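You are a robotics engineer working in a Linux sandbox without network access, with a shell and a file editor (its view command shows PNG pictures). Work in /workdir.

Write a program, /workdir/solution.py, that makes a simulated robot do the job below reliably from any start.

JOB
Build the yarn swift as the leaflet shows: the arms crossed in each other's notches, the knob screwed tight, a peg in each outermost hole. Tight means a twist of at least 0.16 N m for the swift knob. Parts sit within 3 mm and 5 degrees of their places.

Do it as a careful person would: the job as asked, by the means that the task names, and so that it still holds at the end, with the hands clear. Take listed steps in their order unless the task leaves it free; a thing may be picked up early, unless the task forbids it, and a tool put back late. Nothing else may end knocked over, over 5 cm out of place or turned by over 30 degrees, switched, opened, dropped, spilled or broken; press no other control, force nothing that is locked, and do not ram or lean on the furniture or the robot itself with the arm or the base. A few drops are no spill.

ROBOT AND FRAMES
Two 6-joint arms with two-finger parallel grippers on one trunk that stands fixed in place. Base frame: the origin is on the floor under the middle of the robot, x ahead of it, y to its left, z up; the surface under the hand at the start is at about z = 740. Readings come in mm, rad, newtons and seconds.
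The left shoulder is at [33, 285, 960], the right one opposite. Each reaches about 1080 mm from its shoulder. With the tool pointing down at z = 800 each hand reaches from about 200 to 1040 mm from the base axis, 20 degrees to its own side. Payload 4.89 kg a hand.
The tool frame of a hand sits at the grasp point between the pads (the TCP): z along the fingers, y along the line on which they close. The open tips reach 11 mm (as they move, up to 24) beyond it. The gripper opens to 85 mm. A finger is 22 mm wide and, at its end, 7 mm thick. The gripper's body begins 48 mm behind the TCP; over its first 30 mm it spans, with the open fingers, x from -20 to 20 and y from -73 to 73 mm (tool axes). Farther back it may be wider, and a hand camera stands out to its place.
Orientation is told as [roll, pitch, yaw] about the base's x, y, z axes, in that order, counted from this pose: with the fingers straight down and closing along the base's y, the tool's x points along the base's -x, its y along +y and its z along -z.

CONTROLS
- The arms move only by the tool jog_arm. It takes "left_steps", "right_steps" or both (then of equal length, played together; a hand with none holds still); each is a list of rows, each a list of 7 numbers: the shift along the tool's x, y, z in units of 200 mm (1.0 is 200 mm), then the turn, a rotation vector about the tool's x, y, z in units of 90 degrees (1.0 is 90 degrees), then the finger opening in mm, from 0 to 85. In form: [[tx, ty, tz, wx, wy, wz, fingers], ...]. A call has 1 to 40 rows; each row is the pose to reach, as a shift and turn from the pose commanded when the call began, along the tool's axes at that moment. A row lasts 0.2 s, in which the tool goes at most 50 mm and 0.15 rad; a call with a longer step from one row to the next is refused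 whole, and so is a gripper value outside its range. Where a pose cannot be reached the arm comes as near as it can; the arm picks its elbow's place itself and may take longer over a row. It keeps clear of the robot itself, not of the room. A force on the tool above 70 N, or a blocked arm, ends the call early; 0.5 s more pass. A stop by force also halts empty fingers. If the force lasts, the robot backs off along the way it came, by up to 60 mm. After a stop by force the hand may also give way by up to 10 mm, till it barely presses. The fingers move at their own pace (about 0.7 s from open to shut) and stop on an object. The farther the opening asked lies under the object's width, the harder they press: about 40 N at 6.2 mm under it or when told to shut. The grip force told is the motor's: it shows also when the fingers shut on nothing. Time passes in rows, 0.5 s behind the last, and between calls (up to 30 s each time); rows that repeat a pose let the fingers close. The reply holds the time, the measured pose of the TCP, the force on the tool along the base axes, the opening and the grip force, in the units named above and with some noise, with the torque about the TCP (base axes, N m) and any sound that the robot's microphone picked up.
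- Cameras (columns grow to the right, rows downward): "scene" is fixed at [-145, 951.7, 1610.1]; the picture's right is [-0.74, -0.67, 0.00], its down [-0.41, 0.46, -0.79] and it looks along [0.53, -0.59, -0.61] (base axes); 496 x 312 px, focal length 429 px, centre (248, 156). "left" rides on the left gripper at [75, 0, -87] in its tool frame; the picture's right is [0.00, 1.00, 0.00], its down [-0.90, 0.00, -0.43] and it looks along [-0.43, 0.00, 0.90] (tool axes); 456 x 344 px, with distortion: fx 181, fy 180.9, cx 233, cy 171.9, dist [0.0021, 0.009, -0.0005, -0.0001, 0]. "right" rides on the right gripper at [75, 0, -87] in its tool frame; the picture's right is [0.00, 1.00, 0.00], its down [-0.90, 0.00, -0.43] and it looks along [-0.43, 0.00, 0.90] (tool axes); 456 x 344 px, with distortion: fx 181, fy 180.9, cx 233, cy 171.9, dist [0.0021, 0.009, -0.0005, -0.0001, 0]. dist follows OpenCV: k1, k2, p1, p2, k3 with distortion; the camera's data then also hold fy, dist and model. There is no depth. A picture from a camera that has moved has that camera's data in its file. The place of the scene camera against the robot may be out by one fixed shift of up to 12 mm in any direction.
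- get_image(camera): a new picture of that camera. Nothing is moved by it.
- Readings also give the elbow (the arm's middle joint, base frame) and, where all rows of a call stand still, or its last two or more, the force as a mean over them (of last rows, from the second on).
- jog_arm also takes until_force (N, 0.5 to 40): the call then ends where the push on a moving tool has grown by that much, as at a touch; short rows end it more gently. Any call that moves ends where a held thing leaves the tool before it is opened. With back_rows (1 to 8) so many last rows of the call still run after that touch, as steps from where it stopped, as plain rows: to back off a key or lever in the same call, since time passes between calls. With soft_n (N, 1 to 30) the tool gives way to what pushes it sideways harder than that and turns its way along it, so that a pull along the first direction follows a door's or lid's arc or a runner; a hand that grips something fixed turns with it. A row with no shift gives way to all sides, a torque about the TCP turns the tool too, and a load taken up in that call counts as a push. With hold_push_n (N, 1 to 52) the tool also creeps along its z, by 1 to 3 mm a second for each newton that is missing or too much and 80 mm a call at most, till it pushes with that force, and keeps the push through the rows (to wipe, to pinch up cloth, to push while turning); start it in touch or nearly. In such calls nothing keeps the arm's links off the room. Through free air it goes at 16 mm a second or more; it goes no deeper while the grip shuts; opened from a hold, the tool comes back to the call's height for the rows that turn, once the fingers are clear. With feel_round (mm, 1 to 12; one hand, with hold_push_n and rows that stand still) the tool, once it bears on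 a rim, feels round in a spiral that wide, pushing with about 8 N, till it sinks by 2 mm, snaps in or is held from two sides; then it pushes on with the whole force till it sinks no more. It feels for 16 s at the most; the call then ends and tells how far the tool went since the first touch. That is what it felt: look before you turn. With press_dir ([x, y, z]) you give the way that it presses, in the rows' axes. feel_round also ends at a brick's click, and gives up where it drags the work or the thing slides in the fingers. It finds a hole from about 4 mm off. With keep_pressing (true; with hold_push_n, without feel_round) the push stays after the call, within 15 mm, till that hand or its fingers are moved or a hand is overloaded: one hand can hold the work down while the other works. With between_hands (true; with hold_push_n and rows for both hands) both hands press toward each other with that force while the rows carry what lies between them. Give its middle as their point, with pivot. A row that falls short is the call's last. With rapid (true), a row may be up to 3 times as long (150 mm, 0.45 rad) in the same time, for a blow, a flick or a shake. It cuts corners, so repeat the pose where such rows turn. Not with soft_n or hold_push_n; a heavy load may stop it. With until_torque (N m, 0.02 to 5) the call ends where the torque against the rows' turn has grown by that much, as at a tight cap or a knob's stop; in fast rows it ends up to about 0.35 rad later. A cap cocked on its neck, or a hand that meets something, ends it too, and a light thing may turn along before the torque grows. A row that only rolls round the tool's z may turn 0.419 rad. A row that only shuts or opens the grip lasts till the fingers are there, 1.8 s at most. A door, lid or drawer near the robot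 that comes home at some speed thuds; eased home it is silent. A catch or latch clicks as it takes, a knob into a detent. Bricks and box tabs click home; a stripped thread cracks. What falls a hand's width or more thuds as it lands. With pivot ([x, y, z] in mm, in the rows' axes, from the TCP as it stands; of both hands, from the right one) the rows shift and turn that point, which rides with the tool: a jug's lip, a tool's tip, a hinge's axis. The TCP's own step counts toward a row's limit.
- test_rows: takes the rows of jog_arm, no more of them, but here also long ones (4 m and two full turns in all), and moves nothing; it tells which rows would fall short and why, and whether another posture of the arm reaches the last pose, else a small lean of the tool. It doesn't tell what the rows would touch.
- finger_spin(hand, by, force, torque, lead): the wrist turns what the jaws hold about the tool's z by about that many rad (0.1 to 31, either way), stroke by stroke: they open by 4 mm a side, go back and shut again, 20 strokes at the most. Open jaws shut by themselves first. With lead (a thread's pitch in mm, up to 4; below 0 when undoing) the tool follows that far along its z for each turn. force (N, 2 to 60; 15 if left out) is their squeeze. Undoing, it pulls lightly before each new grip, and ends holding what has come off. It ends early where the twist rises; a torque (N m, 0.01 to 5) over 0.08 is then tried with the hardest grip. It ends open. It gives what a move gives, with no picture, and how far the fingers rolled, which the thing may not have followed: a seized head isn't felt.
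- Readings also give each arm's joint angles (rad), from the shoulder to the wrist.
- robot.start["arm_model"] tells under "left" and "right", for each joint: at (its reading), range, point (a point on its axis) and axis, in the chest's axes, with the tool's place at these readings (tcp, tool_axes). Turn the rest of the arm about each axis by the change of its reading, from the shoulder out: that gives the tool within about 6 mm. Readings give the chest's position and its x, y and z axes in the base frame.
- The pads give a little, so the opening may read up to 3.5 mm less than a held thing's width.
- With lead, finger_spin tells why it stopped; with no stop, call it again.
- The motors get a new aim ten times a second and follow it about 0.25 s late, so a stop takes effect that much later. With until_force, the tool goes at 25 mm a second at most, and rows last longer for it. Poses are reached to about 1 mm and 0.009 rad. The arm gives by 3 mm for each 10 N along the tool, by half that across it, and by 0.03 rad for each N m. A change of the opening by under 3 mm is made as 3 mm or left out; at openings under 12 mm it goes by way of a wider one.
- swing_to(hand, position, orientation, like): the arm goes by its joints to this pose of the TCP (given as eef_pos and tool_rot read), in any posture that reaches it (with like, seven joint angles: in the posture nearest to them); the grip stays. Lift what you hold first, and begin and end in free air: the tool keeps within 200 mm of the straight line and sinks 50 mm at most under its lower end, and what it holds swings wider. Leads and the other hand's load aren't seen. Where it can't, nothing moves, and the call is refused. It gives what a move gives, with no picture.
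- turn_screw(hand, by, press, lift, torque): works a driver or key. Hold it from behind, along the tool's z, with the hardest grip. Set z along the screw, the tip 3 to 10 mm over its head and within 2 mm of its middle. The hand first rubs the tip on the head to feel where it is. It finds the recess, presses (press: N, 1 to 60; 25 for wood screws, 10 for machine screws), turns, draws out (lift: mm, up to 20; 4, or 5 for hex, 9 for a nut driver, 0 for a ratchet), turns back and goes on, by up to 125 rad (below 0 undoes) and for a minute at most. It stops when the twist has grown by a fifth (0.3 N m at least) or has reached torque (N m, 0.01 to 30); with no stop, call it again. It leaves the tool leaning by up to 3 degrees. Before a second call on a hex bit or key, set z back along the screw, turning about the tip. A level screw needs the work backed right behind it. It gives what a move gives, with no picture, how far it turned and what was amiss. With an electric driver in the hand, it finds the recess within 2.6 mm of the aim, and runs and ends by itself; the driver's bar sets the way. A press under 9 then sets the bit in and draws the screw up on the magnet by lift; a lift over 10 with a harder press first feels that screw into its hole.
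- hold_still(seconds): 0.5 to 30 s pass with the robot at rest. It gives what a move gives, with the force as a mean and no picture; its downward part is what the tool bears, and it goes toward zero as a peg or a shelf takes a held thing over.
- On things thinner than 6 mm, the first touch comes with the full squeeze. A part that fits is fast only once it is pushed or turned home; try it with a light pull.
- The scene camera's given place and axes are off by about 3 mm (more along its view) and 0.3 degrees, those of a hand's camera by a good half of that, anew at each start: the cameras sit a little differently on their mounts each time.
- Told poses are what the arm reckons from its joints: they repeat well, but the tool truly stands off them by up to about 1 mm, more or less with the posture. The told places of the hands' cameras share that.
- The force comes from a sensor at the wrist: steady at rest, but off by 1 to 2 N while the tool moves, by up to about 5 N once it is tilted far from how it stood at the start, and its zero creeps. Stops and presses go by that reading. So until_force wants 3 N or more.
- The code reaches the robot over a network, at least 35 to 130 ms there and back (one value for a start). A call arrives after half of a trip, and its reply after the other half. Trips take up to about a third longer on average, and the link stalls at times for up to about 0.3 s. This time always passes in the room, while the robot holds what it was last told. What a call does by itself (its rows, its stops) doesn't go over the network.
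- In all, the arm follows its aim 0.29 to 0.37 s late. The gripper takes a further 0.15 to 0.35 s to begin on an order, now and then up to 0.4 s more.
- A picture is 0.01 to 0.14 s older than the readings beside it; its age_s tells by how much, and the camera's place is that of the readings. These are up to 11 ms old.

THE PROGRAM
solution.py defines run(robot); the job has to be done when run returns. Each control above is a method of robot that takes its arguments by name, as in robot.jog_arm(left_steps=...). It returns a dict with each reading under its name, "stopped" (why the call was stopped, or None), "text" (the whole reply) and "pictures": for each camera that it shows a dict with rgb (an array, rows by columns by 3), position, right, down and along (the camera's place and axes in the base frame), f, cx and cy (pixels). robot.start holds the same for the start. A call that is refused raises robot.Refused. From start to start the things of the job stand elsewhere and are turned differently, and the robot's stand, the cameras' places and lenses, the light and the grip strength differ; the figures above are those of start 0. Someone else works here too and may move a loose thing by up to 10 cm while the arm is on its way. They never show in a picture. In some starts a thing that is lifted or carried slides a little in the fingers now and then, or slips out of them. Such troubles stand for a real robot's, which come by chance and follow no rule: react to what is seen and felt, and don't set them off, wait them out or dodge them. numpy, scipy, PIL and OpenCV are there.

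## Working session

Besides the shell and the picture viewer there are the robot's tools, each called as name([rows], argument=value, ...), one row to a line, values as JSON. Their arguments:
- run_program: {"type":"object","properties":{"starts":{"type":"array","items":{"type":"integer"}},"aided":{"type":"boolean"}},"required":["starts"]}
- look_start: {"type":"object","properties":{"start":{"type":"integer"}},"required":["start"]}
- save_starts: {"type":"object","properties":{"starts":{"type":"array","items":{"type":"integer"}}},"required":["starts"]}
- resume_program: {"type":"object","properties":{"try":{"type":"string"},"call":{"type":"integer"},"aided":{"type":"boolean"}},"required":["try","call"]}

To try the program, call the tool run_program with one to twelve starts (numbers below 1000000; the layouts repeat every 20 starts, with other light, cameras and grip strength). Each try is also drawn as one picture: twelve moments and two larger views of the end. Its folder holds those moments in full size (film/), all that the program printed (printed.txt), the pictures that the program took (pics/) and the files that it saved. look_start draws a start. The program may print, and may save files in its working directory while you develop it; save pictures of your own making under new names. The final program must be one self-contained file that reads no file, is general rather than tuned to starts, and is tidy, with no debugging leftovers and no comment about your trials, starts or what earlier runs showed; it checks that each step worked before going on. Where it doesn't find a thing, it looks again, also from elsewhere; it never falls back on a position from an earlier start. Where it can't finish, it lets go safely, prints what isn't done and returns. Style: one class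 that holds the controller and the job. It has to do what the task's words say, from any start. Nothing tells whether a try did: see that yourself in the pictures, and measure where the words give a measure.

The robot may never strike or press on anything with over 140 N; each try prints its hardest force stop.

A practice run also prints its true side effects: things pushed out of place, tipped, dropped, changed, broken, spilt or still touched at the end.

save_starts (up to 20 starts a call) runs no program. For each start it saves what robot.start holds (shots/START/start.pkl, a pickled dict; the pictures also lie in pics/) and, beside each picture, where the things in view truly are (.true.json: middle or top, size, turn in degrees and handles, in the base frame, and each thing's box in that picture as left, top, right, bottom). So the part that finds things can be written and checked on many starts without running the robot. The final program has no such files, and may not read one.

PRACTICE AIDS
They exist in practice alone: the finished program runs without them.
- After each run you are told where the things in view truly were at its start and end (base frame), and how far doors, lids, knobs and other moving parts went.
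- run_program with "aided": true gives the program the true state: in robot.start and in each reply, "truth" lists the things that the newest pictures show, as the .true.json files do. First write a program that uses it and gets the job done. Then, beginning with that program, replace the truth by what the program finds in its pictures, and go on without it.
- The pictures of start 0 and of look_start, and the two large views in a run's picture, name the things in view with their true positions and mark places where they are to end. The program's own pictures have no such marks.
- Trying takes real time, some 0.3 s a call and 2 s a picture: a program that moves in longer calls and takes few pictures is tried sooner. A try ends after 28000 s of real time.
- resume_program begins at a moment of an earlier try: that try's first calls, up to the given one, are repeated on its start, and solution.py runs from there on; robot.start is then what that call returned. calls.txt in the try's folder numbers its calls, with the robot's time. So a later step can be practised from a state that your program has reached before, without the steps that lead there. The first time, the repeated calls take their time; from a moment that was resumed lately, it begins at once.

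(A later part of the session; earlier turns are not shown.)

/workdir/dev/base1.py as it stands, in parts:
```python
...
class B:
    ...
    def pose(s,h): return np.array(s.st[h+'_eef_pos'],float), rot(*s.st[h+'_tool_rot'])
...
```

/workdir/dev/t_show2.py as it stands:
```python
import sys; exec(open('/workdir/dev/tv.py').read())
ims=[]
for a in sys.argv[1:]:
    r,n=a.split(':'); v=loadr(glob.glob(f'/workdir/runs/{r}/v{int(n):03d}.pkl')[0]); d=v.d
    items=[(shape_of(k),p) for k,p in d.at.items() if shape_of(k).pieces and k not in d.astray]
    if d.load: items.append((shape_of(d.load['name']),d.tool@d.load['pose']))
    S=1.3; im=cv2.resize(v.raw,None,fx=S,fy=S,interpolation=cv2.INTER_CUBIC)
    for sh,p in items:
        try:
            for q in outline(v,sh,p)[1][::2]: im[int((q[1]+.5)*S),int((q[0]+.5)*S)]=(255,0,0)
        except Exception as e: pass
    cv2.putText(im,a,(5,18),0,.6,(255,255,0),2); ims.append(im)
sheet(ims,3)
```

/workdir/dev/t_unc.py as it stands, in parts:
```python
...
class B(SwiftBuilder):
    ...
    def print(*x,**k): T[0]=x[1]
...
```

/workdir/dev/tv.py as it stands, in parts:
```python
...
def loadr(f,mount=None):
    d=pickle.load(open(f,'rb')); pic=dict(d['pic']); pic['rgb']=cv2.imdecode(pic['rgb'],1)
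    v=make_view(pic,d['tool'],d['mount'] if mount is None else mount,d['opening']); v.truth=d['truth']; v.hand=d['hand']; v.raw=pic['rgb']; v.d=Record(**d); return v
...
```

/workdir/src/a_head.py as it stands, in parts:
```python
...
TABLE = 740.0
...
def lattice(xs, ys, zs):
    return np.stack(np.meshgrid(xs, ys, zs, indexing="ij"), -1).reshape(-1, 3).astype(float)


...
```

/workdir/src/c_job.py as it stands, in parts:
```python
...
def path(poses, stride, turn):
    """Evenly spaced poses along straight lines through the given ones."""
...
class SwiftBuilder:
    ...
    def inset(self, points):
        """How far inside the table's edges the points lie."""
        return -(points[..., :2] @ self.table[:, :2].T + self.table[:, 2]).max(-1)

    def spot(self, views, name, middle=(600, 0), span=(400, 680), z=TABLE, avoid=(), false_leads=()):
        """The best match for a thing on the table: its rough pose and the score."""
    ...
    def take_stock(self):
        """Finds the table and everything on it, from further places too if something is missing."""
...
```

run_program(starts=[67,78,113,114,120,121,123,124,125,128,129,137], aided=true)

```text
start 67: the program ran to its end; ended at 1023 s after 833 calls; force stops 0; side effects: none; picture: runs/030_start67/film.png
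truly, at the start (base frame, mm): 
truly, at the end (base frame, mm): swift foot middle [600.0, 34.0, 786.0], turned 65.0 degrees; swift arm middle [600.0, 34.0, 806.0], turned 69.0 degrees; swift arm middle [600.0, 35.0, 806.0], turned -22.0 degrees; brass washer middle [600.0, 34.0, 817.0], turned -96.0 degrees; yarn peg middle [544.0, -115.0, 851.0], turned 75.0 degrees; yarn peg middle [748.0, -25.0, 852.0], turned -67.0 degrees; yarn peg middle [451.0, 94.0, 850.0], turned -97.0 degrees; yarn peg middle [656.0, 184.0, 851.0], turned -157.0 degrees; swift knob middle [600.0, 34.0, 835.0], turned 124.0 degrees
washer the washer is not in the fingers | knob the knob is not in the fingers | knob the knob has to be laid down first | peg 1 the peg 1 is not in the fingers | peg 3 the peg 3 is not in the fingers | peg 3 the peg 3 has to be laid down first END t 1023.3 12

start 78: the program ran to its end; ended at 1064 s after 951 calls; force stops 0; side effects: none; picture: runs/030_start78/film.png
truly, at the start (base frame, mm): 
truly, at the end (base frame, mm): swift foot middle [658.0, -108.0, 786.0], turned -145.0 degrees; swift arm middle [658.0, -109.0, 806.0], turned 69.0 degrees; swift arm middle [658.0, -108.0, 806.0], turned -20.0 degrees; brass washer middle [658.0, -108.0, 817.0], turned -9.0 degrees; yarn peg middle [601.0, -258.0, 851.0], turned 60.0 degrees; yarn peg middle [808.0, -164.0, 852.0], turned -122.0 degrees; yarn peg middle [507.0, -52.0, 850.0], turned 170.0 degrees; swift knob middle [658.0, -108.0, 835.0], turned -154.0 degrees; fittings board middle [432.0, -346.0, 748.0], turned -108.0 degrees
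upper the upper is not in the fingers | washer the washer is not in the fingers | washer the washer is not in the fingers | knob the knob is not in the fingers | knob the knob has to be laid down first | peg 1 the peg 1 is not in the fingers | peg 1 the peg 1 has to be laid down first | peg 1 the peg 1 is not in the fingers | peg 3 the peg 3 is not in the fingers END t 1064.1 12

start 113: the program ran to its end; ended at 1328 s after 1217 calls; force stops 2, the hardest at 90 N; side effects: hw knob on the floor; picture: runs/030_start113/film.png
truly, at the start (base frame, mm): swift foot middle [491.0, -3.0, 786.0], turned -74.0 degrees; bearing bush middle [405.0, -177.0, 746.0], turned -39.0 degrees; swift arm middle [458.0, 159.0, 749.0], turned 5.0 degrees; swift arm middle [460.0, 330.0, 749.0], turned 3.0 degrees; brass washer middle [300.0, -316.0, 758.0], turned -92.0 degrees; yarn peg middle [589.0, -355.0, 799.0], turned -117.0 degrees; yarn peg middle [568.0, -395.0, 799.0], turned -117.0 degrees; yarn peg middle [547.0, -435.0, 799.0], turned -117.0 degrees; yarn peg middle [527.0, -475.0, 799.0], turned -117.0 degrees; swift knob middle [319.0, -492.0, 754.0], turned 27.0 degrees; yarn peg block middle [558.0, -415.0, 751.0], turned -117.0 degrees; leaflet middle [802.0, -152.0, 873.0], turned -88.0 degrees; fittings board middle [300.0, -316.0, 748.0], turned -92.0 degrees
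truly, at the end (base frame, mm): swift foot middle [491.0, -3.0, 786.0], turned -74.0 degrees; swift arm middle [491.0, -4.0, 806.0], turned -131.0 degrees; swift arm middle [491.0, -4.0, 806.0], turned -43.0 degrees; brass washer middle [491.0, -4.0, 817.0], turned -74.0 degrees; yarn peg middle [589.0, -355.0, 799.0], turned -117.0 degrees; yarn peg middle [568.0, -395.0, 799.0], turned -117.0 degrees; yarn peg middle [547.0, -435.0, 799.0], turned -117.0 degrees; yarn peg middle [527.0, -475.0, 799.0], turned -117.0 degrees; yarn peg block middle [558.0, -415.0, 751.0], turned -117.0 degrees; fittings board middle [300.0, -316.0, 748.0], turned -92.0 degrees
bush the right hand was held up on its way | bush the right hand was held up on its way | bush the right hand was held up on its way | lower the lower is not in the fingers | washer the washer is not in the fingers | knob the knob is not in the fingers | knob the knob was not found | knob the knob was not found | knob the knob was not found | knob the right hand has no clear way | knob the knob was not found | knob the right hand was held up on its way | knob the knob was not found Stopped. Not done: knob, tightening, peg 0, peg 1, peg 2, peg 3, last look
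END t 1328.2 5

start 114: the program ran to its end; ended at 870 s after 813 calls; force stops 6, the hardest at 97 N; side effects: hw knob on the floor; picture: runs/030_start114/film.png
truly, at the start (base frame, mm): swift foot middle [375.0, 70.0, 786.0], turned -121.0 degrees; bearing bush middle [438.0, -110.0, 746.0], turned 179.0 degrees; swift arm middle [550.0, 247.0, 749.0], turned 5.0 degrees; swift arm middle [481.0, 348.0, 749.0], turned -6.0 degrees; brass washer middle [309.0, -337.0, 758.0], turned -97.0 degrees; yarn peg middle [510.0, -237.0, 799.0], turned -105.0 degrees; yarn peg middle [498.0, -280.0, 799.0], turned -105.0 degrees; yarn peg middle [487.0, -324.0, 799.0], turned -105.0 degrees; yarn peg middle [475.0, -368.0, 799.0], turned -105.0 degrees; swift knob middle [504.0, -90.0, 754.0], turned -171.0 degrees; yarn peg block middle [492.0, -302.0, 751.0], turned -105.0 degrees; leaflet middle [715.0, -99.0, 873.0], turned -78.0 degrees; cotton reel middle [796.0, -570.0, 768.0], turned -90.0 degrees; cotton reel middle [846.0, -500.0, 768.0], turned -90.0 degrees; fittings board middle [309.0, -337.0, 748.0], turned -97.0 degrees
truly, at the end (base frame, mm): swift foot middle [375.0, 70.0, 786.0], turned -121.0 degrees; swift arm middle [376.0, 70.0, 806.0], turned 65.0 degrees; swift arm middle [376.0, 69.0, 806.0], turned -25.0 degrees; brass washer middle [376.0, 70.0, 817.0], turned -83.0 degrees; yarn peg middle [510.0, -237.0, 799.0], turned -105.0 degrees; yarn peg middle [498.0, -280.0, 799.0], turned -105.0 degrees; yarn peg middle [487.0, -324.0, 799.0], turned -105.0 degrees; yarn peg middle [475.0, -368.0, 799.0], turned -105.0 degrees; fittings board middle [309.0, -337.0, 748.0], turned -97.0 degrees
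washer the washer is not in the fingers | knob the knob is not in the fingers | knob the left hand was held up on its way | knob the right hand was held up on its way | knob the right hand was held up on its way | knob the left hand was held up on its way | knob the left hand was held up on its way | knob the left hand was held up on its way | knob the left hand was held up on its way Stopped. Not done: knob, tightening, peg 0, peg 1, peg 2, peg 3, last look
END t 869.7 5

start 120: the program ran to its end; ended at 689 s after 583 calls; force stops 0; side effects: hw washer on the floor; picture: runs/030_start120/film.png
truly, at the start (base frame, mm): 
truly, at the end (base frame, mm): swift foot middle [541.0, 119.0, 786.0], turned 76.0 degrees; swift arm middle [540.0, 119.0, 806.0], turned 171.0 degrees; swift arm middle [540.0, 119.0, 806.0], turned -97.0 degrees; yarn peg middle [672.0, -167.0, 799.0], turned -98.0 degrees; yarn peg middle [666.0, -212.0, 799.0], turned -98.0 degrees; yarn peg middle [660.0, -256.0, 799.0], turned -98.0 degrees; yarn peg middle [653.0, -301.0, 799.0], turned -98.0 degrees; swift knob middle [580.0, -187.0, 754.0], turned -9.0 degrees
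washer the washer is not in the fingers | washer the washer was not found | washer the washer was not found | washer the washer was not found | washer the washer was not found | washer the washer was not found | washer the washer was not found | washer the washer was not found Stopped. Not done: washer, knob, tightening, peg 0, peg 1, peg 2, peg 3, last look
END t 689.2 4

start 121: the program ran to its end; ended at 1152 s after 945 calls; force stops 0; side effects: hw peg2 on the floor; picture: runs/030_start121/film.png
truly, at the start (base frame, mm): swift foot middle [564.0, 131.0, 786.0], turned -5.0 degrees; bearing bush middle [437.0, 61.0, 746.0], turned 120.0 degrees; swift arm middle [534.0, 371.0, 749.0], turned 3.0 degrees; swift arm middle [604.0, 472.0, 749.0], turned 2.0 degrees; brass washer middle [474.0, -194.0, 758.0], turned -89.0 degrees; yarn peg middle [608.0, -30.0, 799.0], turned -103.0 degrees; yarn peg middle [597.0, -74.0, 799.0], turned -103.0 degrees; yarn peg middle [587.0, -118.0, 799.0], turned -103.0 degrees; yarn peg middle [577.0, -162.0, 799.0], turned -103.0 degrees; swift knob middle [470.0, -395.0, 754.0], turned 39.0 degrees; fittings board middle [474.0, -194.0, 748.0], turned -89.0 degrees; yarn peg block middle [592.0, -96.0, 751.0], turned -103.0 degrees; leaflet middle [858.0, 175.0, 873.0], turned -81.0 degrees; cotton reel middle [896.0, -470.0, 768.0], turned -90.0 degrees
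truly, at the end (base frame, mm): swift foot middle [545.0, 102.0, 786.0], turned -82.0 degrees; swift arm middle [545.0, 102.0, 806.0], turned 53.0 degrees; swift arm middle [545.0, 102.0, 806.0], turned -39.0 degrees; brass washer middle [545.0, 102.0, 817.0], turned -117.0 degrees; yarn peg middle [608.0, -30.0, 799.0], turned -103.0 degrees; yarn peg middle [598.0, -74.0, 799.0], turned -104.0 degrees; yarn peg middle [340.0, -11.0, 8.0], turned 160.0 degrees; yarn peg middle [641.0, 230.0, 851.0], turned 156.0 degrees; swift knob middle [545.0, 102.0, 835.0], turned 180.0 degrees
washer the washer is not in the fingers | knob the knob is not in the fingers | knob the knob has to be laid down first | peg 1 the peg 1 is not in the fingers | peg 1 the peg 1 was not found | peg 1 the peg 1 was not found | peg 1 the peg 1 was not found | peg 1 the peg 1 was not found | peg 1 the peg 1 was not found | peg 1 the peg 1 was not found | peg 1 the peg 1 was not found Stopped. Not done: peg 1, peg 2, peg 3, last look
END t 1152.1 8

start 123: the program ran to its end; ended at 1191 s after 1422 calls; force stops 0; side effects: none; picture: runs/030_start123/film.png
truly, at the start (base frame, mm): swift foot middle [620.0, 185.0, 786.0], turned 114.0 degrees; bearing bush middle [763.0, -267.0, 746.0], turned 144.0 degrees; swift arm middle [664.0, 381.0, 749.0], turned -3.0 degrees; swift arm middle [587.0, 502.0, 749.0], turned 3.0 degrees; brass washer middle [552.0, -82.0, 758.0], turned -88.0 degrees; yarn peg middle [667.0, -39.0, 799.0], turned -98.0 degrees; yarn peg middle [661.0, -84.0, 799.0], turned -98.0 degrees; yarn peg middle [655.0, -128.0, 799.0], turned -98.0 degrees; yarn peg middle [649.0, -173.0, 799.0], turned -98.0 degrees; swift knob middle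 [479.0, -86.0, 754.0], turned 176.0 degrees; fittings board middle [552.0, -82.0, 748.0], turned -88.0 degrees; yarn peg block middle [658.0, -106.0, 751.0], turned -98.0 degrees; leaflet middle [878.0, 95.0, 873.0], turned -88.0 degrees
truly, at the end (base frame, mm): swift foot middle [509.0, 145.0, 786.0], turned 35.0 degrees; swift arm middle [509.0, 146.0, 806.0], turned -18.0 degrees; swift arm middle [509.0, 146.0, 806.0], turned -107.0 degrees; yarn peg middle [667.0, -41.0, 799.0], turned -98.0 degrees; yarn peg middle [661.0, -85.0, 799.0], turned -98.0 degrees; yarn peg middle [467.0, 76.0, 748.0], turned 74.0 degrees; swift knob middle [509.0, 145.0, 835.0], turned -113.0 degrees
washer the washer is not in the fingers | knob the knob is not in the fingers | knob the knob has to be laid down first | peg 1 the peg 1 is not in the fingers | peg 1 the fingers did not get hold of the peg 1 | peg 1 there is no room to grasp the peg 1 | peg 1 the peg 1 has to be laid down first | peg 1 the peg 1 is not in the fingers | peg 1 the fingers did not get hold of the peg 1 | peg 1 the fingers did not get hold of the peg 1 | peg 1 there is no room to grasp the peg 1 Stopped. Not done: peg 1, peg 2, peg 3, last look
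END t 1190.5 8

start 124: the program ran to its end; ended at 1274 s after 1152 calls; force stops 0; side effects: hw peg2 on the floor; picture: runs/030_start124/film.png
truly, at the start (base frame, mm): swift foot middle [645.0, 231.0, 786.0], turned 169.0 degrees; bearing bush middle [750.0, 13.0, 746.0], turned -160.0 degrees; swift arm middle [448.0, 131.0, 749.0], turned 87.0 degrees; swift arm middle [668.0, 381.0, 749.0], turned -7.0 degrees; brass washer middle [507.0, -173.0, 758.0], turned -94.0 degrees; yarn peg middle [764.0, -132.0, 799.0], turned -90.0 degrees; yarn peg middle [763.0, -177.0, 799.0], turned -90.0 degrees; yarn peg middle [763.0, -222.0, 799.0], turned -90.0 degrees; yarn peg middle [763.0, -267.0, 799.0], turned -90.0 degrees; swift knob middle [636.0, -148.0, 754.0], turned 127.0 degrees; fittings board middle [507.0, -173.0, 748.0], turned -94.0 degrees; yarn peg block middle [763.0, -200.0, 751.0], turned -90.0 degrees
truly, at the end (base frame, mm): swift foot middle [585.0, 81.0, 786.0], turned 90.0 degrees; swift arm middle [585.0, 81.0, 806.0], turned -168.0 degrees; swift arm middle [585.0, 81.0, 806.0], turned 103.0 degrees; brass washer middle [585.0, 81.0, 817.0], turned -76.0 degrees; yarn peg middle [764.0, -132.0, 799.0], turned -90.0 degrees; yarn peg middle [763.0, -177.0, 799.0], turned -90.0 degrees; yarn peg middle [247.0, -93.0, 8.0], turned -32.0 degrees; yarn peg middle [621.0, -75.0, 850.0], turned 24.0 degrees; swift knob middle [585.0, 81.0, 835.0], turned 128.0 degrees
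washer the washer is not in the fingers | washer the washer is not in the fingers | knob the knob is not in the fingers | peg 1 the peg 1 is not in the fingers | peg 1 the peg 1 was not found | peg 1 the peg 1 was not found | peg 1 the peg 1 was not found | peg 1 the peg 1 was not found | peg 1 the peg 1 was not found | peg 1 the peg 1 was not found | peg 1 the peg 1 was not found Stopped. Not done: peg 1, peg 2, peg 3, last look
END t 1273.7 8

start 125: the program ran to its end; ended at 1075 s after 986 calls; force stops 0; side effects: none; picture: runs/030_start125/film.png
truly, at the start (base frame, mm): swift foot middle [578.0, 30.0, 786.0], turned -164.0 degrees; bearing bush middle [520.0, -204.0, 754.0], turned -54.0 degrees; swift arm middle [675.0, 221.0, 749.0], turned -175.0 degrees; swift arm middle [672.0, 313.0, 749.0], turned 8.0 degrees; brass washer middle [501.0, -303.0, 758.0], turned -88.0 degrees; yarn peg middle [741.0, -180.0, 799.0], turned -93.0 degrees; yarn peg middle [739.0, -225.0, 799.0], turned -93.0 degrees; yarn peg middle [736.0, -270.0, 799.0], turned -93.0 degrees; yarn peg middle [734.0, -315.0, 799.0], turned -93.0 degrees; swift knob middle [489.0, -123.0, 754.0], turned 84.0 degrees; fittings board middle [501.0, -303.0, 748.0], turned -88.0 degrees; yarn peg block middle [738.0, -247.0, 751.0], turned -93.0 degrees
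truly, at the end (base frame, mm): swift foot middle [578.0, 30.0, 786.0], turned -164.0 degrees; swift arm middle [578.0, 30.0, 806.0], turned -129.0 degrees; swift arm middle [578.0, 30.0, 806.0], turned -38.0 degrees; brass washer middle [578.0, 30.0, 817.0], turned 126.0 degrees; yarn peg middle [705.0, -68.0, 852.0], turned -105.0 degrees; yarn peg middle [680.0, 153.0, 851.0], turned -24.0 degrees; yarn peg middle [477.0, -93.0, 851.0], turned 114.0 degrees; yarn peg middle [451.0, 129.0, 850.0], turned 39.0 degrees; swift knob middle [578.0, 30.0, 835.0], turned -147.0 degrees
washer the washer is not in the fingers | knob the knob is not in the fingers | knob the knob has to be laid down first | peg 1 the peg 1 is not in the fingers | peg 1 the peg 1 has to be laid down first | peg 3 the peg 3 is not in the fingers | peg 3 the peg 3 has to be laid down first END t 1075.3 12

start 128: the program ran to its end; ended at 994 s after 753 calls; force stops 0; side effects: none; picture: runs/030_start128/film.png
truly, at the start (base frame, mm): swift foot middle [448.0, 167.0, 786.0], turned 143.0 degrees; bearing bush middle [486.0, -137.0, 746.0], turned 99.0 degrees; swift arm middle [480.0, -40.0, 749.0], turned 7.0 degrees; swift arm middle [473.0, 382.0, 749.0], turned 1.0 degrees; brass washer middle [438.0, -298.0, 758.0], turned -89.0 degrees; yarn peg middle [570.0, -142.0, 799.0], turned -96.0 degrees; yarn peg middle [566.0, -186.0, 799.0], turned -96.0 degrees; yarn peg middle [562.0, -231.0, 799.0], turned -96.0 degrees; yarn peg middle [557.0, -276.0, 799.0], turned -96.0 degrees; swift knob middle [354.0, -183.0, 754.0], turned -59.0 degrees; leaflet middle [804.0, 103.0, 873.0], turned -85.0 degrees; fittings board middle [438.0, -298.0,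 748.0], turned -89.0 degrees; yarn peg block middle [564.0, -209.0, 751.0], turned -96.0 degrees; cotton reel middle [846.0, -520.0, 768.0], turned -90.0 degrees
truly, at the end (base frame, mm): swift foot middle [448.0, 167.0, 786.0], turned 142.0 degrees; swift arm middle [447.0, 167.0, 806.0], turned 14.0 degrees; swift arm middle [447.0, 167.0, 806.0], turned -74.0 degrees; brass washer middle [448.0, 168.0, 817.0], turned -96.0 degrees; yarn peg middle [491.0, 13.0, 850.0], turned 27.0 degrees; yarn peg middle [293.0, 128.0, 851.0], turned -85.0 degrees; yarn peg middle [603.0, 206.0, 851.0], turned 92.0 degrees; yarn peg middle [404.0, 320.0, 852.0], turned -168.0 degrees; swift knob middle [448.0, 167.0, 835.0], turned 122.0 degrees; fittings board middle [438.0, -298.0, 748.0], turned -89.0 degrees
washer the washer is not in the fingers | knob the knob is not in the fingers | knob the knob has to be laid down first | peg 1 the peg 1 is not in the fingers | peg 1 the peg 1 has to be laid down first | peg 3 the peg 3 is not in the fingers END t 993.9 12

start 129: the program ran to its end; ended at 783 s after 532 calls; force stops 0; side effects: none; picture: runs/030_start129/film.png
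truly, at the start (base frame, mm): swift foot middle [654.0, 8.0, 786.0], turned -178.0 degrees; bearing bush middle [521.0, 69.0, 746.0], turned 97.0 degrees; swift arm middle [526.0, 185.0, 749.0], turned 172.0 degrees; swift arm middle [670.0, 291.0, 749.0], turned 3.0 degrees; brass washer middle [417.0, -341.0, 758.0], turned -108.0 degrees; yarn peg middle [620.0, -216.0, 799.0], turned -114.0 degrees; yarn peg middle [602.0, -257.0, 799.0], turned -114.0 degrees; yarn peg middle [583.0, -298.0, 799.0], turned -114.0 degrees; yarn peg middle [565.0, -339.0, 799.0], turned -114.0 degrees; swift knob middle [540.0, -130.0, 754.0], turned -112.0 degrees; yarn peg block middle [593.0, -277.0, 751.0], turned -114.0 degrees; fittings board middle [417.0, -341.0, 748.0], turned -108.0 degrees; leaflet middle [885.0, -25.0, 873.0], turned -100.0 degrees
truly, at the end (base frame, mm): swift foot middle [614.0, -12.0, 786.0], turned 147.0 degrees; swift arm middle [614.0, -12.0, 806.0], turned 154.0 degrees; swift arm middle [614.0, -12.0, 806.0], turned -118.0 degrees; brass washer middle [614.0, -12.0, 817.0], turned -155.0 degrees; yarn peg middle [540.0, -154.0, 850.0], turned -132.0 degrees; yarn peg middle [471.0, 58.0, 851.0], turned -114.0 degrees; yarn peg middle [757.0, -82.0, 851.0], turned -37.0 degrees; yarn peg middle [688.0, 129.0, 852.0], turned 165.0 degrees; swift knob middle [614.0, -12.0, 835.0], turned -65.0 degrees; fittings board middle [417.0, -341.0, 748.0], turned -108.0 degrees
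washer the washer is not in the fingers | knob the knob is not in the fingers | peg 1 the peg 1 is not in the fingers | peg 1 the peg 1 has to be laid down first | peg 3 the peg 3 is not in the fingers END t 783.0 12

start 137: the program ran to its end; ended at 835 s after 617 calls; force stops 0; side effects: none; picture: runs/030_start137/film.png
truly, at the start (base frame, mm): swift foot middle [588.0, 116.0, 786.0], turned -50.0 degrees; bearing bush middle [715.0, -338.0, 746.0], turned -54.0 degrees; swift arm middle [399.0, 42.0, 749.0], turned 84.0 degrees; swift arm middle [605.0, 327.0, 749.0], turned 24.0 degrees; brass washer middle [425.0, -284.0, 758.0], turned -91.0 degrees; yarn peg middle [615.0, -250.0, 799.0], turned -94.0 degrees; yarn peg middle [612.0, -295.0, 799.0], turned -94.0 degrees; yarn peg middle [609.0, -339.0, 799.0], turned -94.0 degrees; yarn peg middle [605.0, -384.0, 799.0], turned -94.0 degrees; swift knob middle [542.0, -112.0, 754.0], turned 36.0 degrees; yarn peg block middle [610.0, -317.0, 751.0], turned -94.0 degrees; cotton reel middle [896.0, -520.0, 768.0], turned -90.0 degrees; cotton reel middle [946.0, -450.0, 768.0], turned -90.0 degrees; fittings board middle [425.0, -284.0, 748.0], turned -91.0 degrees
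truly, at the end (base frame, mm): swift foot middle [538.0, 126.0, 786.0], turned -69.0 degrees; swift arm middle [538.0, 127.0, 806.0], turned 43.0 degrees; swift arm middle [538.0, 127.0, 806.0], turned 132.0 degrees; brass washer middle [538.0, 126.0, 817.0], turned 150.0 degrees; yarn peg middle [644.0, 8.0, 852.0], turned 61.0 degrees; yarn peg middle [655.0, 237.0, 851.0], turned -60.0 degrees; yarn peg middle [422.0, 16.0, 851.0], turned -124.0 degrees; yarn peg middle [432.0, 246.0, 850.0], turned -127.0 degrees; swift knob middle [538.0, 126.0, 835.0], turned 48.0 degrees
lower the lower is not in the fingers | washer the washer is not in the fingers | knob the knob is not in the fingers | peg 1 the peg 1 is not in the fingers | peg 3 the peg 3 is not in the fingers END t 835.2 12
```

```bash
cd /workdir; sed -n '1,/-- lower/p' runs/030_start113/log.txt | cut -c1-330 | tail -32; echo; grep -B3 '!!' runs/030_start113/log.txt | tail -22 | cut -c1-330;  echo; grep -B2 '!!' runs/030_start114/log.txt | cut -c1-330 | head -30
```

```text
v1lc4 v2rc6 v3rc8 v4lc10 grasp [489.  -6. 790.] -0.0 -0.0 100.0 v5lc16 foot measured [490.6  -5.6 740. ] 1.0
grasp [491.  -6. 790.] -0.0 -0.0 100.0 v6lc19 foot measured [491.   -5.4 740. ] 1.0
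v7lc22 v8lc26 v9lc30 v10lc34 v11lc38 plan [491.  -3.] [491.  -3.] 0.0 0.0
grasp [491.  -3. 790.] -0.0 -0.0 100.0 v12rc44 foot measured [489.   -3.7 740. ] 1.0
grasp [489.  -4. 790.] -0.0 -0.0 100.0 v13rc47 foot measured [489.   -3.5 740. ] 1.0
v14rc50 v15rc54 v16rc58 v17rc62 v18rc66 plan [491.  -3.] [491.  -3.] 0.0 0.0
-- bush t 74.4 call 66
grasp [ 874. -580.  766.] 1.57 -0.0 100.0 v19rc71 bush measured [ 869.5 -575.9  742.3] 0.1
  !! 74 jog_arm t 81.6 ['stops so far: 1, the hardest at 70 N', 'stopped in row 3 (right hand): the force on the tool passed its limit at 70 N (the readings are from after the stop); the commanded pose is now the me']
SETBACK bush the right hand was held up on its way
-- bush t 81.6 call 74
  !! 77 jog_arm t 82.8 ['the right wrist leant on something, up to 222 N', 'hardest press of base, trunk or arm so far: 86 N', 'stops so far: 2, the hardest at 90 N', 'stopped in row 3 (right hand): the force on the tool passed its limit at 90 N (the readings are from after the stop); the commanded pose is now the me']
SETBACK bush the right hand was held up on its way
-- bush t 82.8 call 77
SETBACK bush the right hand was held up on its way
-- bush t 86.9 call 80
v20rc83 v21rc87 bush searched near [ 794. -618.  758.] 0.76
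v22rc91 v23rc95 v24rc99 bush identified [ 794.3 -618.4  778.6] [0.99 0.14 0.  ] 0.05
bush searched near [ 850. -544.  758.] 0.69
v25rc103 v26rc107 v27rc111 bush identified [ 846.1 -550.3  777.8] [ 0. -0.  1.] 0.04
v28lc115 v29rc117 v30rc119 v31lc121 v32rc123 v33lc125 bush searched table [ 406. -178.  740.] 0.98
v34rc131 v35rc135 v36rc139 bush identified [ 405.3 -177.1  742. ] [-0.  0.  1.] 0.76
grasp [ 405. -177.  767.] -0.0 -0.0 59.3 v37rc144 bush measured [ 405.4 -177.3  739.6] 0.76
grasp [ 405. -177.  765.] -0.0 -0.0 59.1 v38rc147 bush measured [ 405.3 -177.1  740.8] 0.89
draw out [0. 0. 0.]
v39rc156 bush in hand [ 0.6 -0.1 -0.3] 0.88 [ 0.7 -0.  -0.5] [ 0.1 -0.1] 0.89
foot seen [491.2  -3.2] 1.0
correction [ 0.6  0.4 -0.4]
short 0.5 [-0.7, 0.2, 5.8] False
v40rc163 foot seen [491.5  -3.3] 1.0
bush sits [-0.2  0.2  1.8] 0.4 0.71
-- lower t 191.5 call 163

v14rc50 v15rc54 v16rc58 v17rc62 v18rc66 plan [491.  -3.] [491.  -3.] 0.0 0.0
-- bush t 74.4 call 66
grasp [ 874. -580.  766.] 1.57 -0.0 100.0 v19rc71 bush measured [ 869.5 -575.9  742.3] 0.1
  !! 74 jog_arm t 81.6 ['stops so far: 1, the hardest at 70 N', 'stopped in row 3 (right hand): the force on the tool passed its limit at 70 N (the readings are from after the stop); the commanded pose is now the me']
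SETBACK bush the right hand was held up on its way
-- bush t 81.6 call 74
  !! 77 jog_arm t 82.8 ['the right wrist leant on something, up to 222 N', 'hardest press of base, trunk or arm so far: 86 N', 'stops so far: 2, the hardest at 90 N', 'stopped in row 3 (right hand): the force on the tool passed its limit at 90 N (the readings are from after the stop); the commanded pose is now the me']
--
plan [491.  -3.] [491.  -3.] 0.0 0.0
grasp [456. 156. 766.] 0.1 0.0 48.6 v41lc170 lower measured [457.9 159.  739.7] 0.98
grasp [458. 159. 766.] 0.08 -0.0 50.5 v42lc173 lower measured [458.2 159.2 740.2] 0.97
  !! 177 jog_arm t 208.7 ['hardest press of base, trunk or arm so far: 86 N', 'stops so far: 2, the hardest at 90 N', 'stopped in row 4 (left hand): the held thing left the tool; the commanded pose is now the measured one']
--
  DROP knob 5 17
SETBACK knob the knob is not in the fingers
-- knob t 397.5 call 562
  !! 565 jog_arm t 399.2 ['heard: thud, thud', 'hardest press of base, trunk or arm so far: 86 N', 'stops so far: 2, the hardest at 90 N']
--
v194rc1099 v195lc1101 v196rc1103 v197lc1105 v198rc1107 v199lc1109 knob searched table [934. -36. 812.] 0.75
knob identified [928.  -13.2 753.8] [ 0.71 -0.56  0.42] 0.36
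knob searched table [ 264. -636.  812.] 0.72
  !! 1126 jog_arm t 1189.1 ['right hand out of reach, approached as far as the arm can: row 14 (row 14: joint 6 at its end (1 is at the shoulder); short by 3.0 mm and 0.017 rad)', 'hardest press of base, trunk or arm so far: 86 N', 'stops so far: 2, the hardest at 90 N']

SETBACK knob the knob is not in the fingers
-- knob t 280.8 call 371
  !! 373 jog_arm t 282.9 ['heard: thud']
--
v57rc422 v58rc426 v59rc430 knob identified [ 742.7 -650.7  799.3] [-0.91 -0.    0.42] -0.04
knob searched table [926. 502. 758.] 0.67
  !! 444 jog_arm t 377.0 ['stops so far: 1, the hardest at 87 N', 'stopped in row 14 (left hand): the force on the tool passed its limit at 87 N (the readings are from after the stop); the commanded pose is now the me']
--
v70lc484 v71lc488 v72lc492 knob identified [745.2 651.3 799.5] [-0.91 -0.04  0.42] -0.07
knob searched table [ 924. -526.  758.] 0.7
  !! 506 jog_arm t 454.1 ['stops so far: 2, the hardest at 97 N', 'stopped in row 14 (right hand): the force on the tool passed its limit at 97 N (the readings are from after the stop); the commanded pose is now the m']
--
v86rc561 v87rc565 v88rc569 knob identified [ 744.3 -651.2  799.9] [-0.91  0.    0.42] -0.05
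knob searched table [924. 500. 758.] 0.66
  !! 583 jog_arm t 555.9 ['stops so far: 3, the hardest at 97 N', 'stopped in row 14 (left hand): the force on the tool passed its limit at 70 N (the readings are from after the stop); the commanded pose is now the me']
--
v102rc637 v103rc641 v104rc645 knob identified [ 744.4 -650.9  800.4] [-0.91  0.01  0.42] -0.06
knob searched table [924. 498. 758.] 0.63
  !! 659 jog_arm t 659.6 ['stops so far: 4, the hardest at 97 N', 'stopped in row 15 (left hand): the force on the tool passed its limit at 80 N (the readings are from after the stop); the commanded pose is now the me']
--
v118rc713 v119rc717 v120rc721 knob identified [ 744.4 -650.8  800.8] [-0.91  0.01  0.42] -0.04
knob searched table [926. 496. 758.] 0.67
  !! 735 jog_arm t 762.3 ['stops so far: 5, the hardest at 97 N', 'stopped in row 14 (left hand): the force on the tool passed its limit at 70 N (the readings are from after the stop); the commanded pose is now the me']
--
v134rc789 v135rc793 v136rc797 knob identified [ 744.7 -651.1  801.2] [-0.91 -0.    0.42] -0.03
knob searched table [924. 498. 758.] 0.66
  !! 811 jog_arm t 865.8 ['stops so far: 6, the hardest at 97 N', 'stopped in row 14 (left hand): the force on the tool passed its limit at 70 N (the readings are from after the stop); the commanded pose is now the me']
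```

View /workdir/runs/030_start114/film.png

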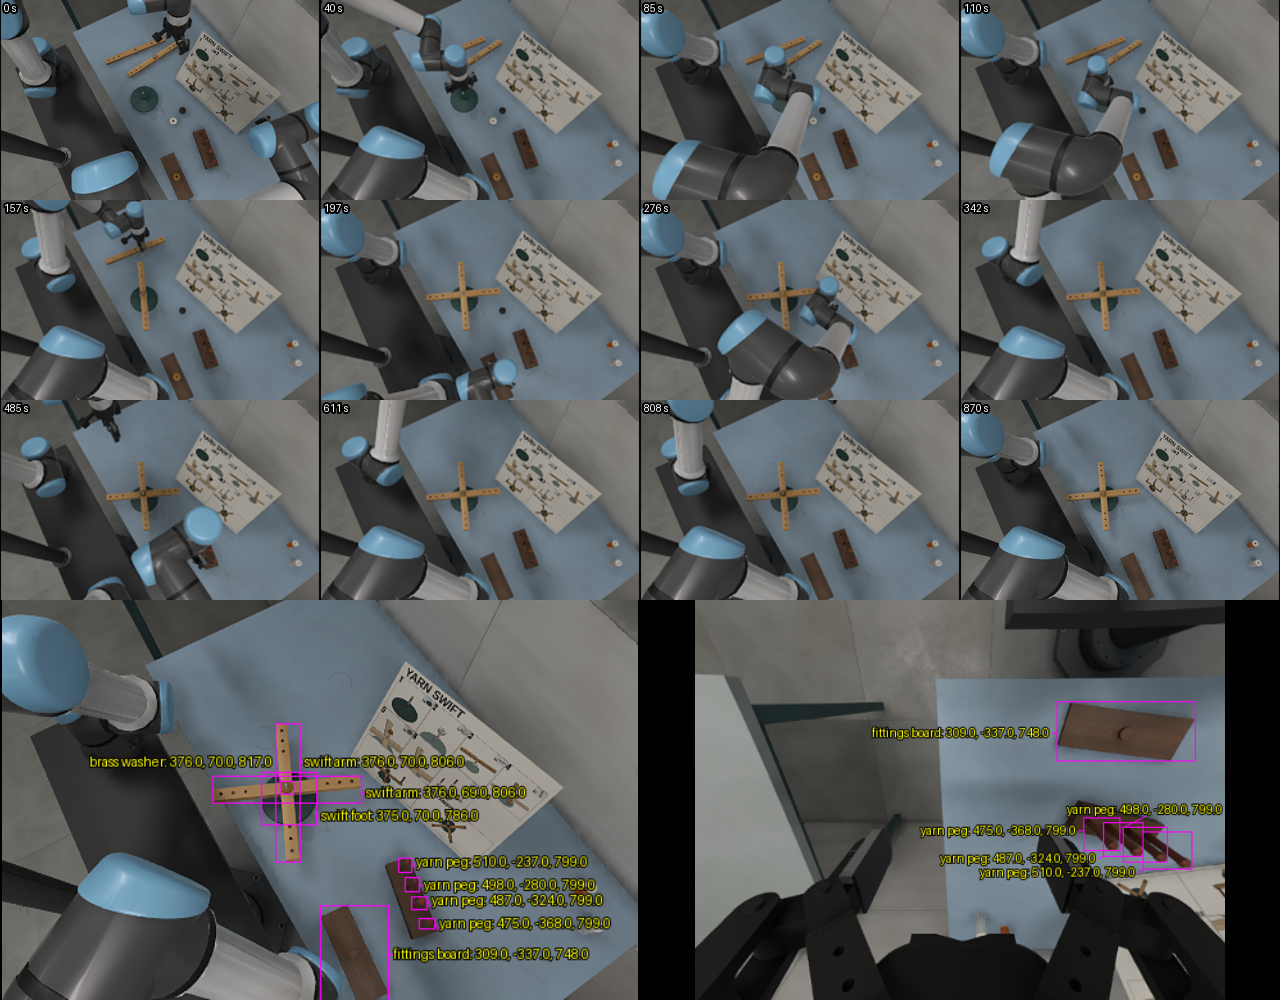

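```bash
cd /workdir; cat > dev/t_stock.py <<'E'
import sys; exec(open('/workdir/dev/tv.py').read())
import re
NAME={'bush':'bearing bush','washer':'brass washer','knob':'swift knob','foot':'swift foot'}
class B(SwiftBuilder):
    def survey(s,*a): return s.V
for d in sorted(sum((glob.glob(f'/workdir/runs/{p}*') for p in sys.argv[1:]),[])):
    if not os.path.exists(d+'/v004.pkl'): continue
    b=B.__new__(B); b.V=[loadr(f'{d}/v{n:03d}.pkl') for n in range(1,5)]; b.astray=set(); b.done=set()
    if 'survey' not in b.V[0].d.who: continue
    b.take_stock(); T={t['name']:t for v in b.V[::-1] for t in v.truth}
    xs=lattice(np.arange(600,1100,2),[-400,0,400],[0]); far=[xs[(xs[:,1]==y)&(b.inset(xs)>0),0].max() for y in (-400,0,400)]
    out=[]
    for n,N in NAME.items():
        z=TABLE+16*(n=='washer'); a=b.spot(b.V,n,z=z); c=b.spot(b.V,n,z=z,false_leads=[a.pose[:2,3]])
        ok=np.linalg.norm(a.pose[:2,3]-T[N]['centre'][:2])<12 if N in T else None
        out.append(f"{n} {'' if ok else 'WRONG ' if ok is not None else '? '}{a.score:.2f}/{c.score:.2f}"+(f"@{c.pose[0,3]:.0f},{c.pose[1,3]:.0f}" if c.score>.5 else ''))
    reel=[t['centre'][0] for v in b.V for t in v.truth if 'reel' in t['name']]
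    print(d[14:],'far',*np.int_(far),'reel',max(reel,default=0),'leaf',int(b.at['leaflet'][0,3]),*out,flush=True)
E
(python3 dev/t_stock.py 024 030 > dev/o1.txt & python3 dev/t_stock.py 022 029 > dev/o2.txt; wait); cat dev/o1.txt dev/o2.txt
```

```text
024_start100 far 1044 1044 1044 reel 0 leaf 801 bush ? 0.91/0.21 washer ? 0.95/0.05 knob ? 0.92/0.45 foot ? 0.99/0.20
024_start101 far 1048 1038 998 reel 0 leaf 762 bush 0.97/0.53@956,-498 washer 0.99/0.01 knob 0.85/0.64@782,-560 foot 0.98/0.21
024_start102 far 1094 1094 1094 reel 0 leaf 885 bush ? 0.97/0.27 washer ? 0.89/0.05 knob ? 0.93/0.65@854,596 foot ? 0.94/0.19
024_start103 far 1090 1094 1094 reel 0 leaf 786 bush 0.98/0.26 washer 0.96/0.08 knob 0.89/0.55@778,-504 foot 0.98/0.19
024_start104 far 1094 1094 1094 reel 0 leaf 831 bush 0.92/0.42 washer 0.98/0.05 knob 0.95/0.57@802,-554 foot 0.98/0.20
024_start105 far 1094 1094 1094 reel 0 leaf 885 bush 0.97/0.34 washer 0.97/0.07 knob 0.91/0.70@876,650 foot 0.94/0.19
024_start106 far 940 942 944 reel 0 leaf 663 bush ? 0.97/0.16 washer ? 1.00/0.07 knob ? 0.93/0.43 foot ? 0.99/0.19
024_start107 far 1038 1038 1038 reel 0 leaf 789 bush ? 0.93/0.37 washer ? 0.99/0.08 knob ? 0.96/0.57@778,-554 foot ? 0.99/0.19
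024_start108 far 988 988 988 reel 896.0 leaf 702 bush 0.95/0.31 washer 0.98/0.06 knob 0.95/0.67@772,-604 foot 0.96/0.18
024_start109 far 1044 1044 1044 reel 896.0 leaf 783 bush 0.96/0.29 washer 0.99/0.05 knob 0.92/0.68@824,650 foot 0.96/0.19
024_start110 far 1094 1088 1018 reel 0 leaf 843 bush 0.90/0.24 washer 0.95/0.05 knob 0.96/0.45 foot 0.93/0.21
024_start111 far 1088 1088 1088 reel 0 leaf 798 bush 0.92/0.14 washer 0.98/0.06 knob 0.96/0.62@422,-654 foot 0.96/0.20
030_start113 far 944 944 942 reel 0 leaf 939 bush WRONG 0.96/0.96@404,-178 washer 1.00/0.06 knob 0.98/0.75@922,528 foot 0.98/0.19
030_start114 far 940 942 944 reel 846.0 leaf 939 bush 0.94/0.88@818,-602 washer 1.00/0.03 knob 0.87/0.73@760,-652 foot 0.94/0.20
030_start120 far 1048 1048 1048 reel 0 leaf 804 bush ? 0.89/0.23 washer ? 0.95/0.08 knob ? 0.95/0.49 foot ? 0.96/0.19
030_start121 far 1048 1030 1000 reel 0 leaf 756 bush 0.98/0.50@954,-492 washer 0.99/0.07 knob 0.93/0.56@780,-554 foot 0.98/0.21
030_start123 far 1094 1094 1094 reel 0 leaf 777 bush 0.92/0.14 washer 0.98/0.06 knob 0.87/0.66@784,-514 foot 0.99/0.19
030_start124 far 1094 1094 1094 reel 0 leaf 834 bush 0.86/0.41 washer 0.99/0.04 knob 0.94/0.61@806,-560 foot 0.97/0.19
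030_start125 far 1094 1094 1094 reel 0 leaf 879 bush 0.83/0.15 washer 0.95/0.09 knob 0.87/0.66@876,648 foot 0.97/0.19
030_start128 far 998 998 992 reel 846.0 leaf 990 bush 0.93/0.74@958,-480 washer 0.98/0.03 knob 0.93/0.81@886,-22 foot 0.90/0.31
030_start129 far 1044 1046 1048 reel 0 leaf 783 bush 0.94/0.25 washer 0.98/0.04 knob 0.93/0.65@820,648 foot 0.98/0.20
030_start137 far 1044 1044 1044 reel 946.0 leaf 783 bush 0.96/0.20 washer 0.99/0.07 knob 0.94/0.50@392,-604 foot 0.97/0.21
030_start67 far 1038 1038 1038 reel 0 leaf 792 bush ? 0.96/0.36 washer ? 0.98/0.06 knob ? 0.97/0.60@780,-554 foot ? 0.97/0.19
030_start78 far 1044 1042 1040 reel 0 leaf 774 bush ? 0.88/0.25 washer ? 0.86/0.07 knob ? 0.87/0.64@816,-654 foot ? 0.98/0.20
022_start80 far 1048 1048 1044 reel 0 leaf 804 bush ? 0.96/0.23 washer ? 0.96/0.06 knob ? 0.92/0.53@804,-608 foot ? 0.98/0.20
022_start82 far 1094 1094 1094 reel 0 leaf 894 bush ? 0.97/0.28 washer ? 0.96/0.09 knob ? 0.93/0.68@856,604 foot ? 0.97/0.19
022_start83 far 1094 1094 1094 reel 0 leaf 780 bush 0.97/0.23 washer 0.96/0.06 knob 0.90/0.57@778,-508 foot 0.95/0.19
022_start84 far 1094 1094 1094 reel 996.0 leaf 834 bush 0.64/0.24 washer 0.99/0.09 knob 0.96/0.58@878,502 foot 0.98/0.18
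022_start85 far 1094 1094 1094 reel 0 leaf 882 bush 0.91/0.13 washer 0.97/0.07 knob 0.93/0.70@876,650 foot 0.98/0.19
022_start86 far 944 944 944 reel 0 leaf 663 bush ? 0.98/0.20 washer ? 0.99/0.07 knob ? 0.97/0.46 foot ? 0.98/0.19
022_start87 far 1048 1048 1044 reel 0 leaf 795 bush ? 0.92/0.46 washer ? 0.99/0.06 knob ? 0.97/0.65@784,-560 foot ? 0.97/0.20
022_start88 far 994 992 990 reel 0 leaf 987 bush 0.94/0.74@900,-548 washer 0.97/0.05 knob 0.94/0.72@774,-604 foot 0.91/0.36
022_start89 far 1044 1044 1044 reel 0 leaf 783 bush 0.97/0.16 washer 0.99/0.07 knob 0.93/0.61@824,648 foot 0.98/0.20
022_start90 far 1094 1082 1018 reel 0 leaf 843 bush 0.96/0.21 washer 0.97/0.07 knob 0.97/0.51@880,-20 foot 0.96/0.21
022_start98 far 1048 1044 1040 reel 0 leaf 774 bush ? 0.87/0.22 washer ? 0.93/0.05 knob ? 0.89/0.58@814,-656 foot ? 0.95/0.21
022_start99 far 1090 1092 1094 reel 0 leaf 828 bush ? 0.94/0.14 washer ? 0.81/0.06 knob ? 0.89/0.63@834,600 foot ? 0.97/0.20
029_start113 far 944 944 944 reel 0 leaf 699 bush 0.96/0.55@818,-658 washer 1.00/0.05 knob 0.98/0.50 foot 0.98/0.19
029_start114 far 938 938 938 reel 846.0 leaf 618 bush 0.95/0.60@816,-602 washer 1.00/0.03 knob 0.88/0.65@760,-652 foot 0.94/0.20
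029_start115 far 944 944 940 reel 846.0 leaf 669 bush 0.87/0.21 washer 0.99/0.06 knob 0.93/0.67@290,650 foot 0.93/0.20
029_start116 far 1044 1044 1044 reel 0 leaf 714 bush 0.97/0.27 washer 0.97/0.05 knob 0.89/0.41 foot 0.99/0.18
029_start62 far 1094 1094 1094 reel 0 leaf 894 bush ? 0.98/0.23 washer ? 0.98/0.06 knob ? 0.95/0.66@860,604 foot ? 0.99/0.19
029_start66 far 946 952 954 reel 0 leaf 942 bush ? 0.97/0.70@878,-416 washer ? 1.00/0.05 knob ? 0.93/0.80@884,-4 foot ? 0.99/0.32
029_start67 far 1038 1038 1038 reel 0 leaf 792 bush ? 0.96/0.36 washer ? 0.98/0.07 knob ? 0.97/0.60@780,-554 foot ? 0.97/0.19
029_start71 far 1090 1092 1094 reel 0 leaf 795 bush 0.97/0.15 washer 0.98/0.04 knob 0.97/0.60@418,-650 foot 0.97/0.19
029_start78 far 1044 1042 1040 reel 0 leaf 774 bush ? 0.88/0.25 washer ? 0.87/0.07 knob ? 0.88/0.64@816,-654 foot ? 0.98/0.20
029_start79 far 1090 1094 1094 reel 0 leaf 828 bush ? 0.97/0.19 washer ? 0.53/0.06 knob ? 0.87/0.62@836,600 foot ? 0.99/0.19
```

```bash
cd /workdir; python3 dev/t_show2.py 030_start113:3 030_start113:4 030_start128:4 022_start84:1 022_start84:2 022_start84:3 029_start79:1 029_start79:2 029_start79:3
```

```text
(no output)
```

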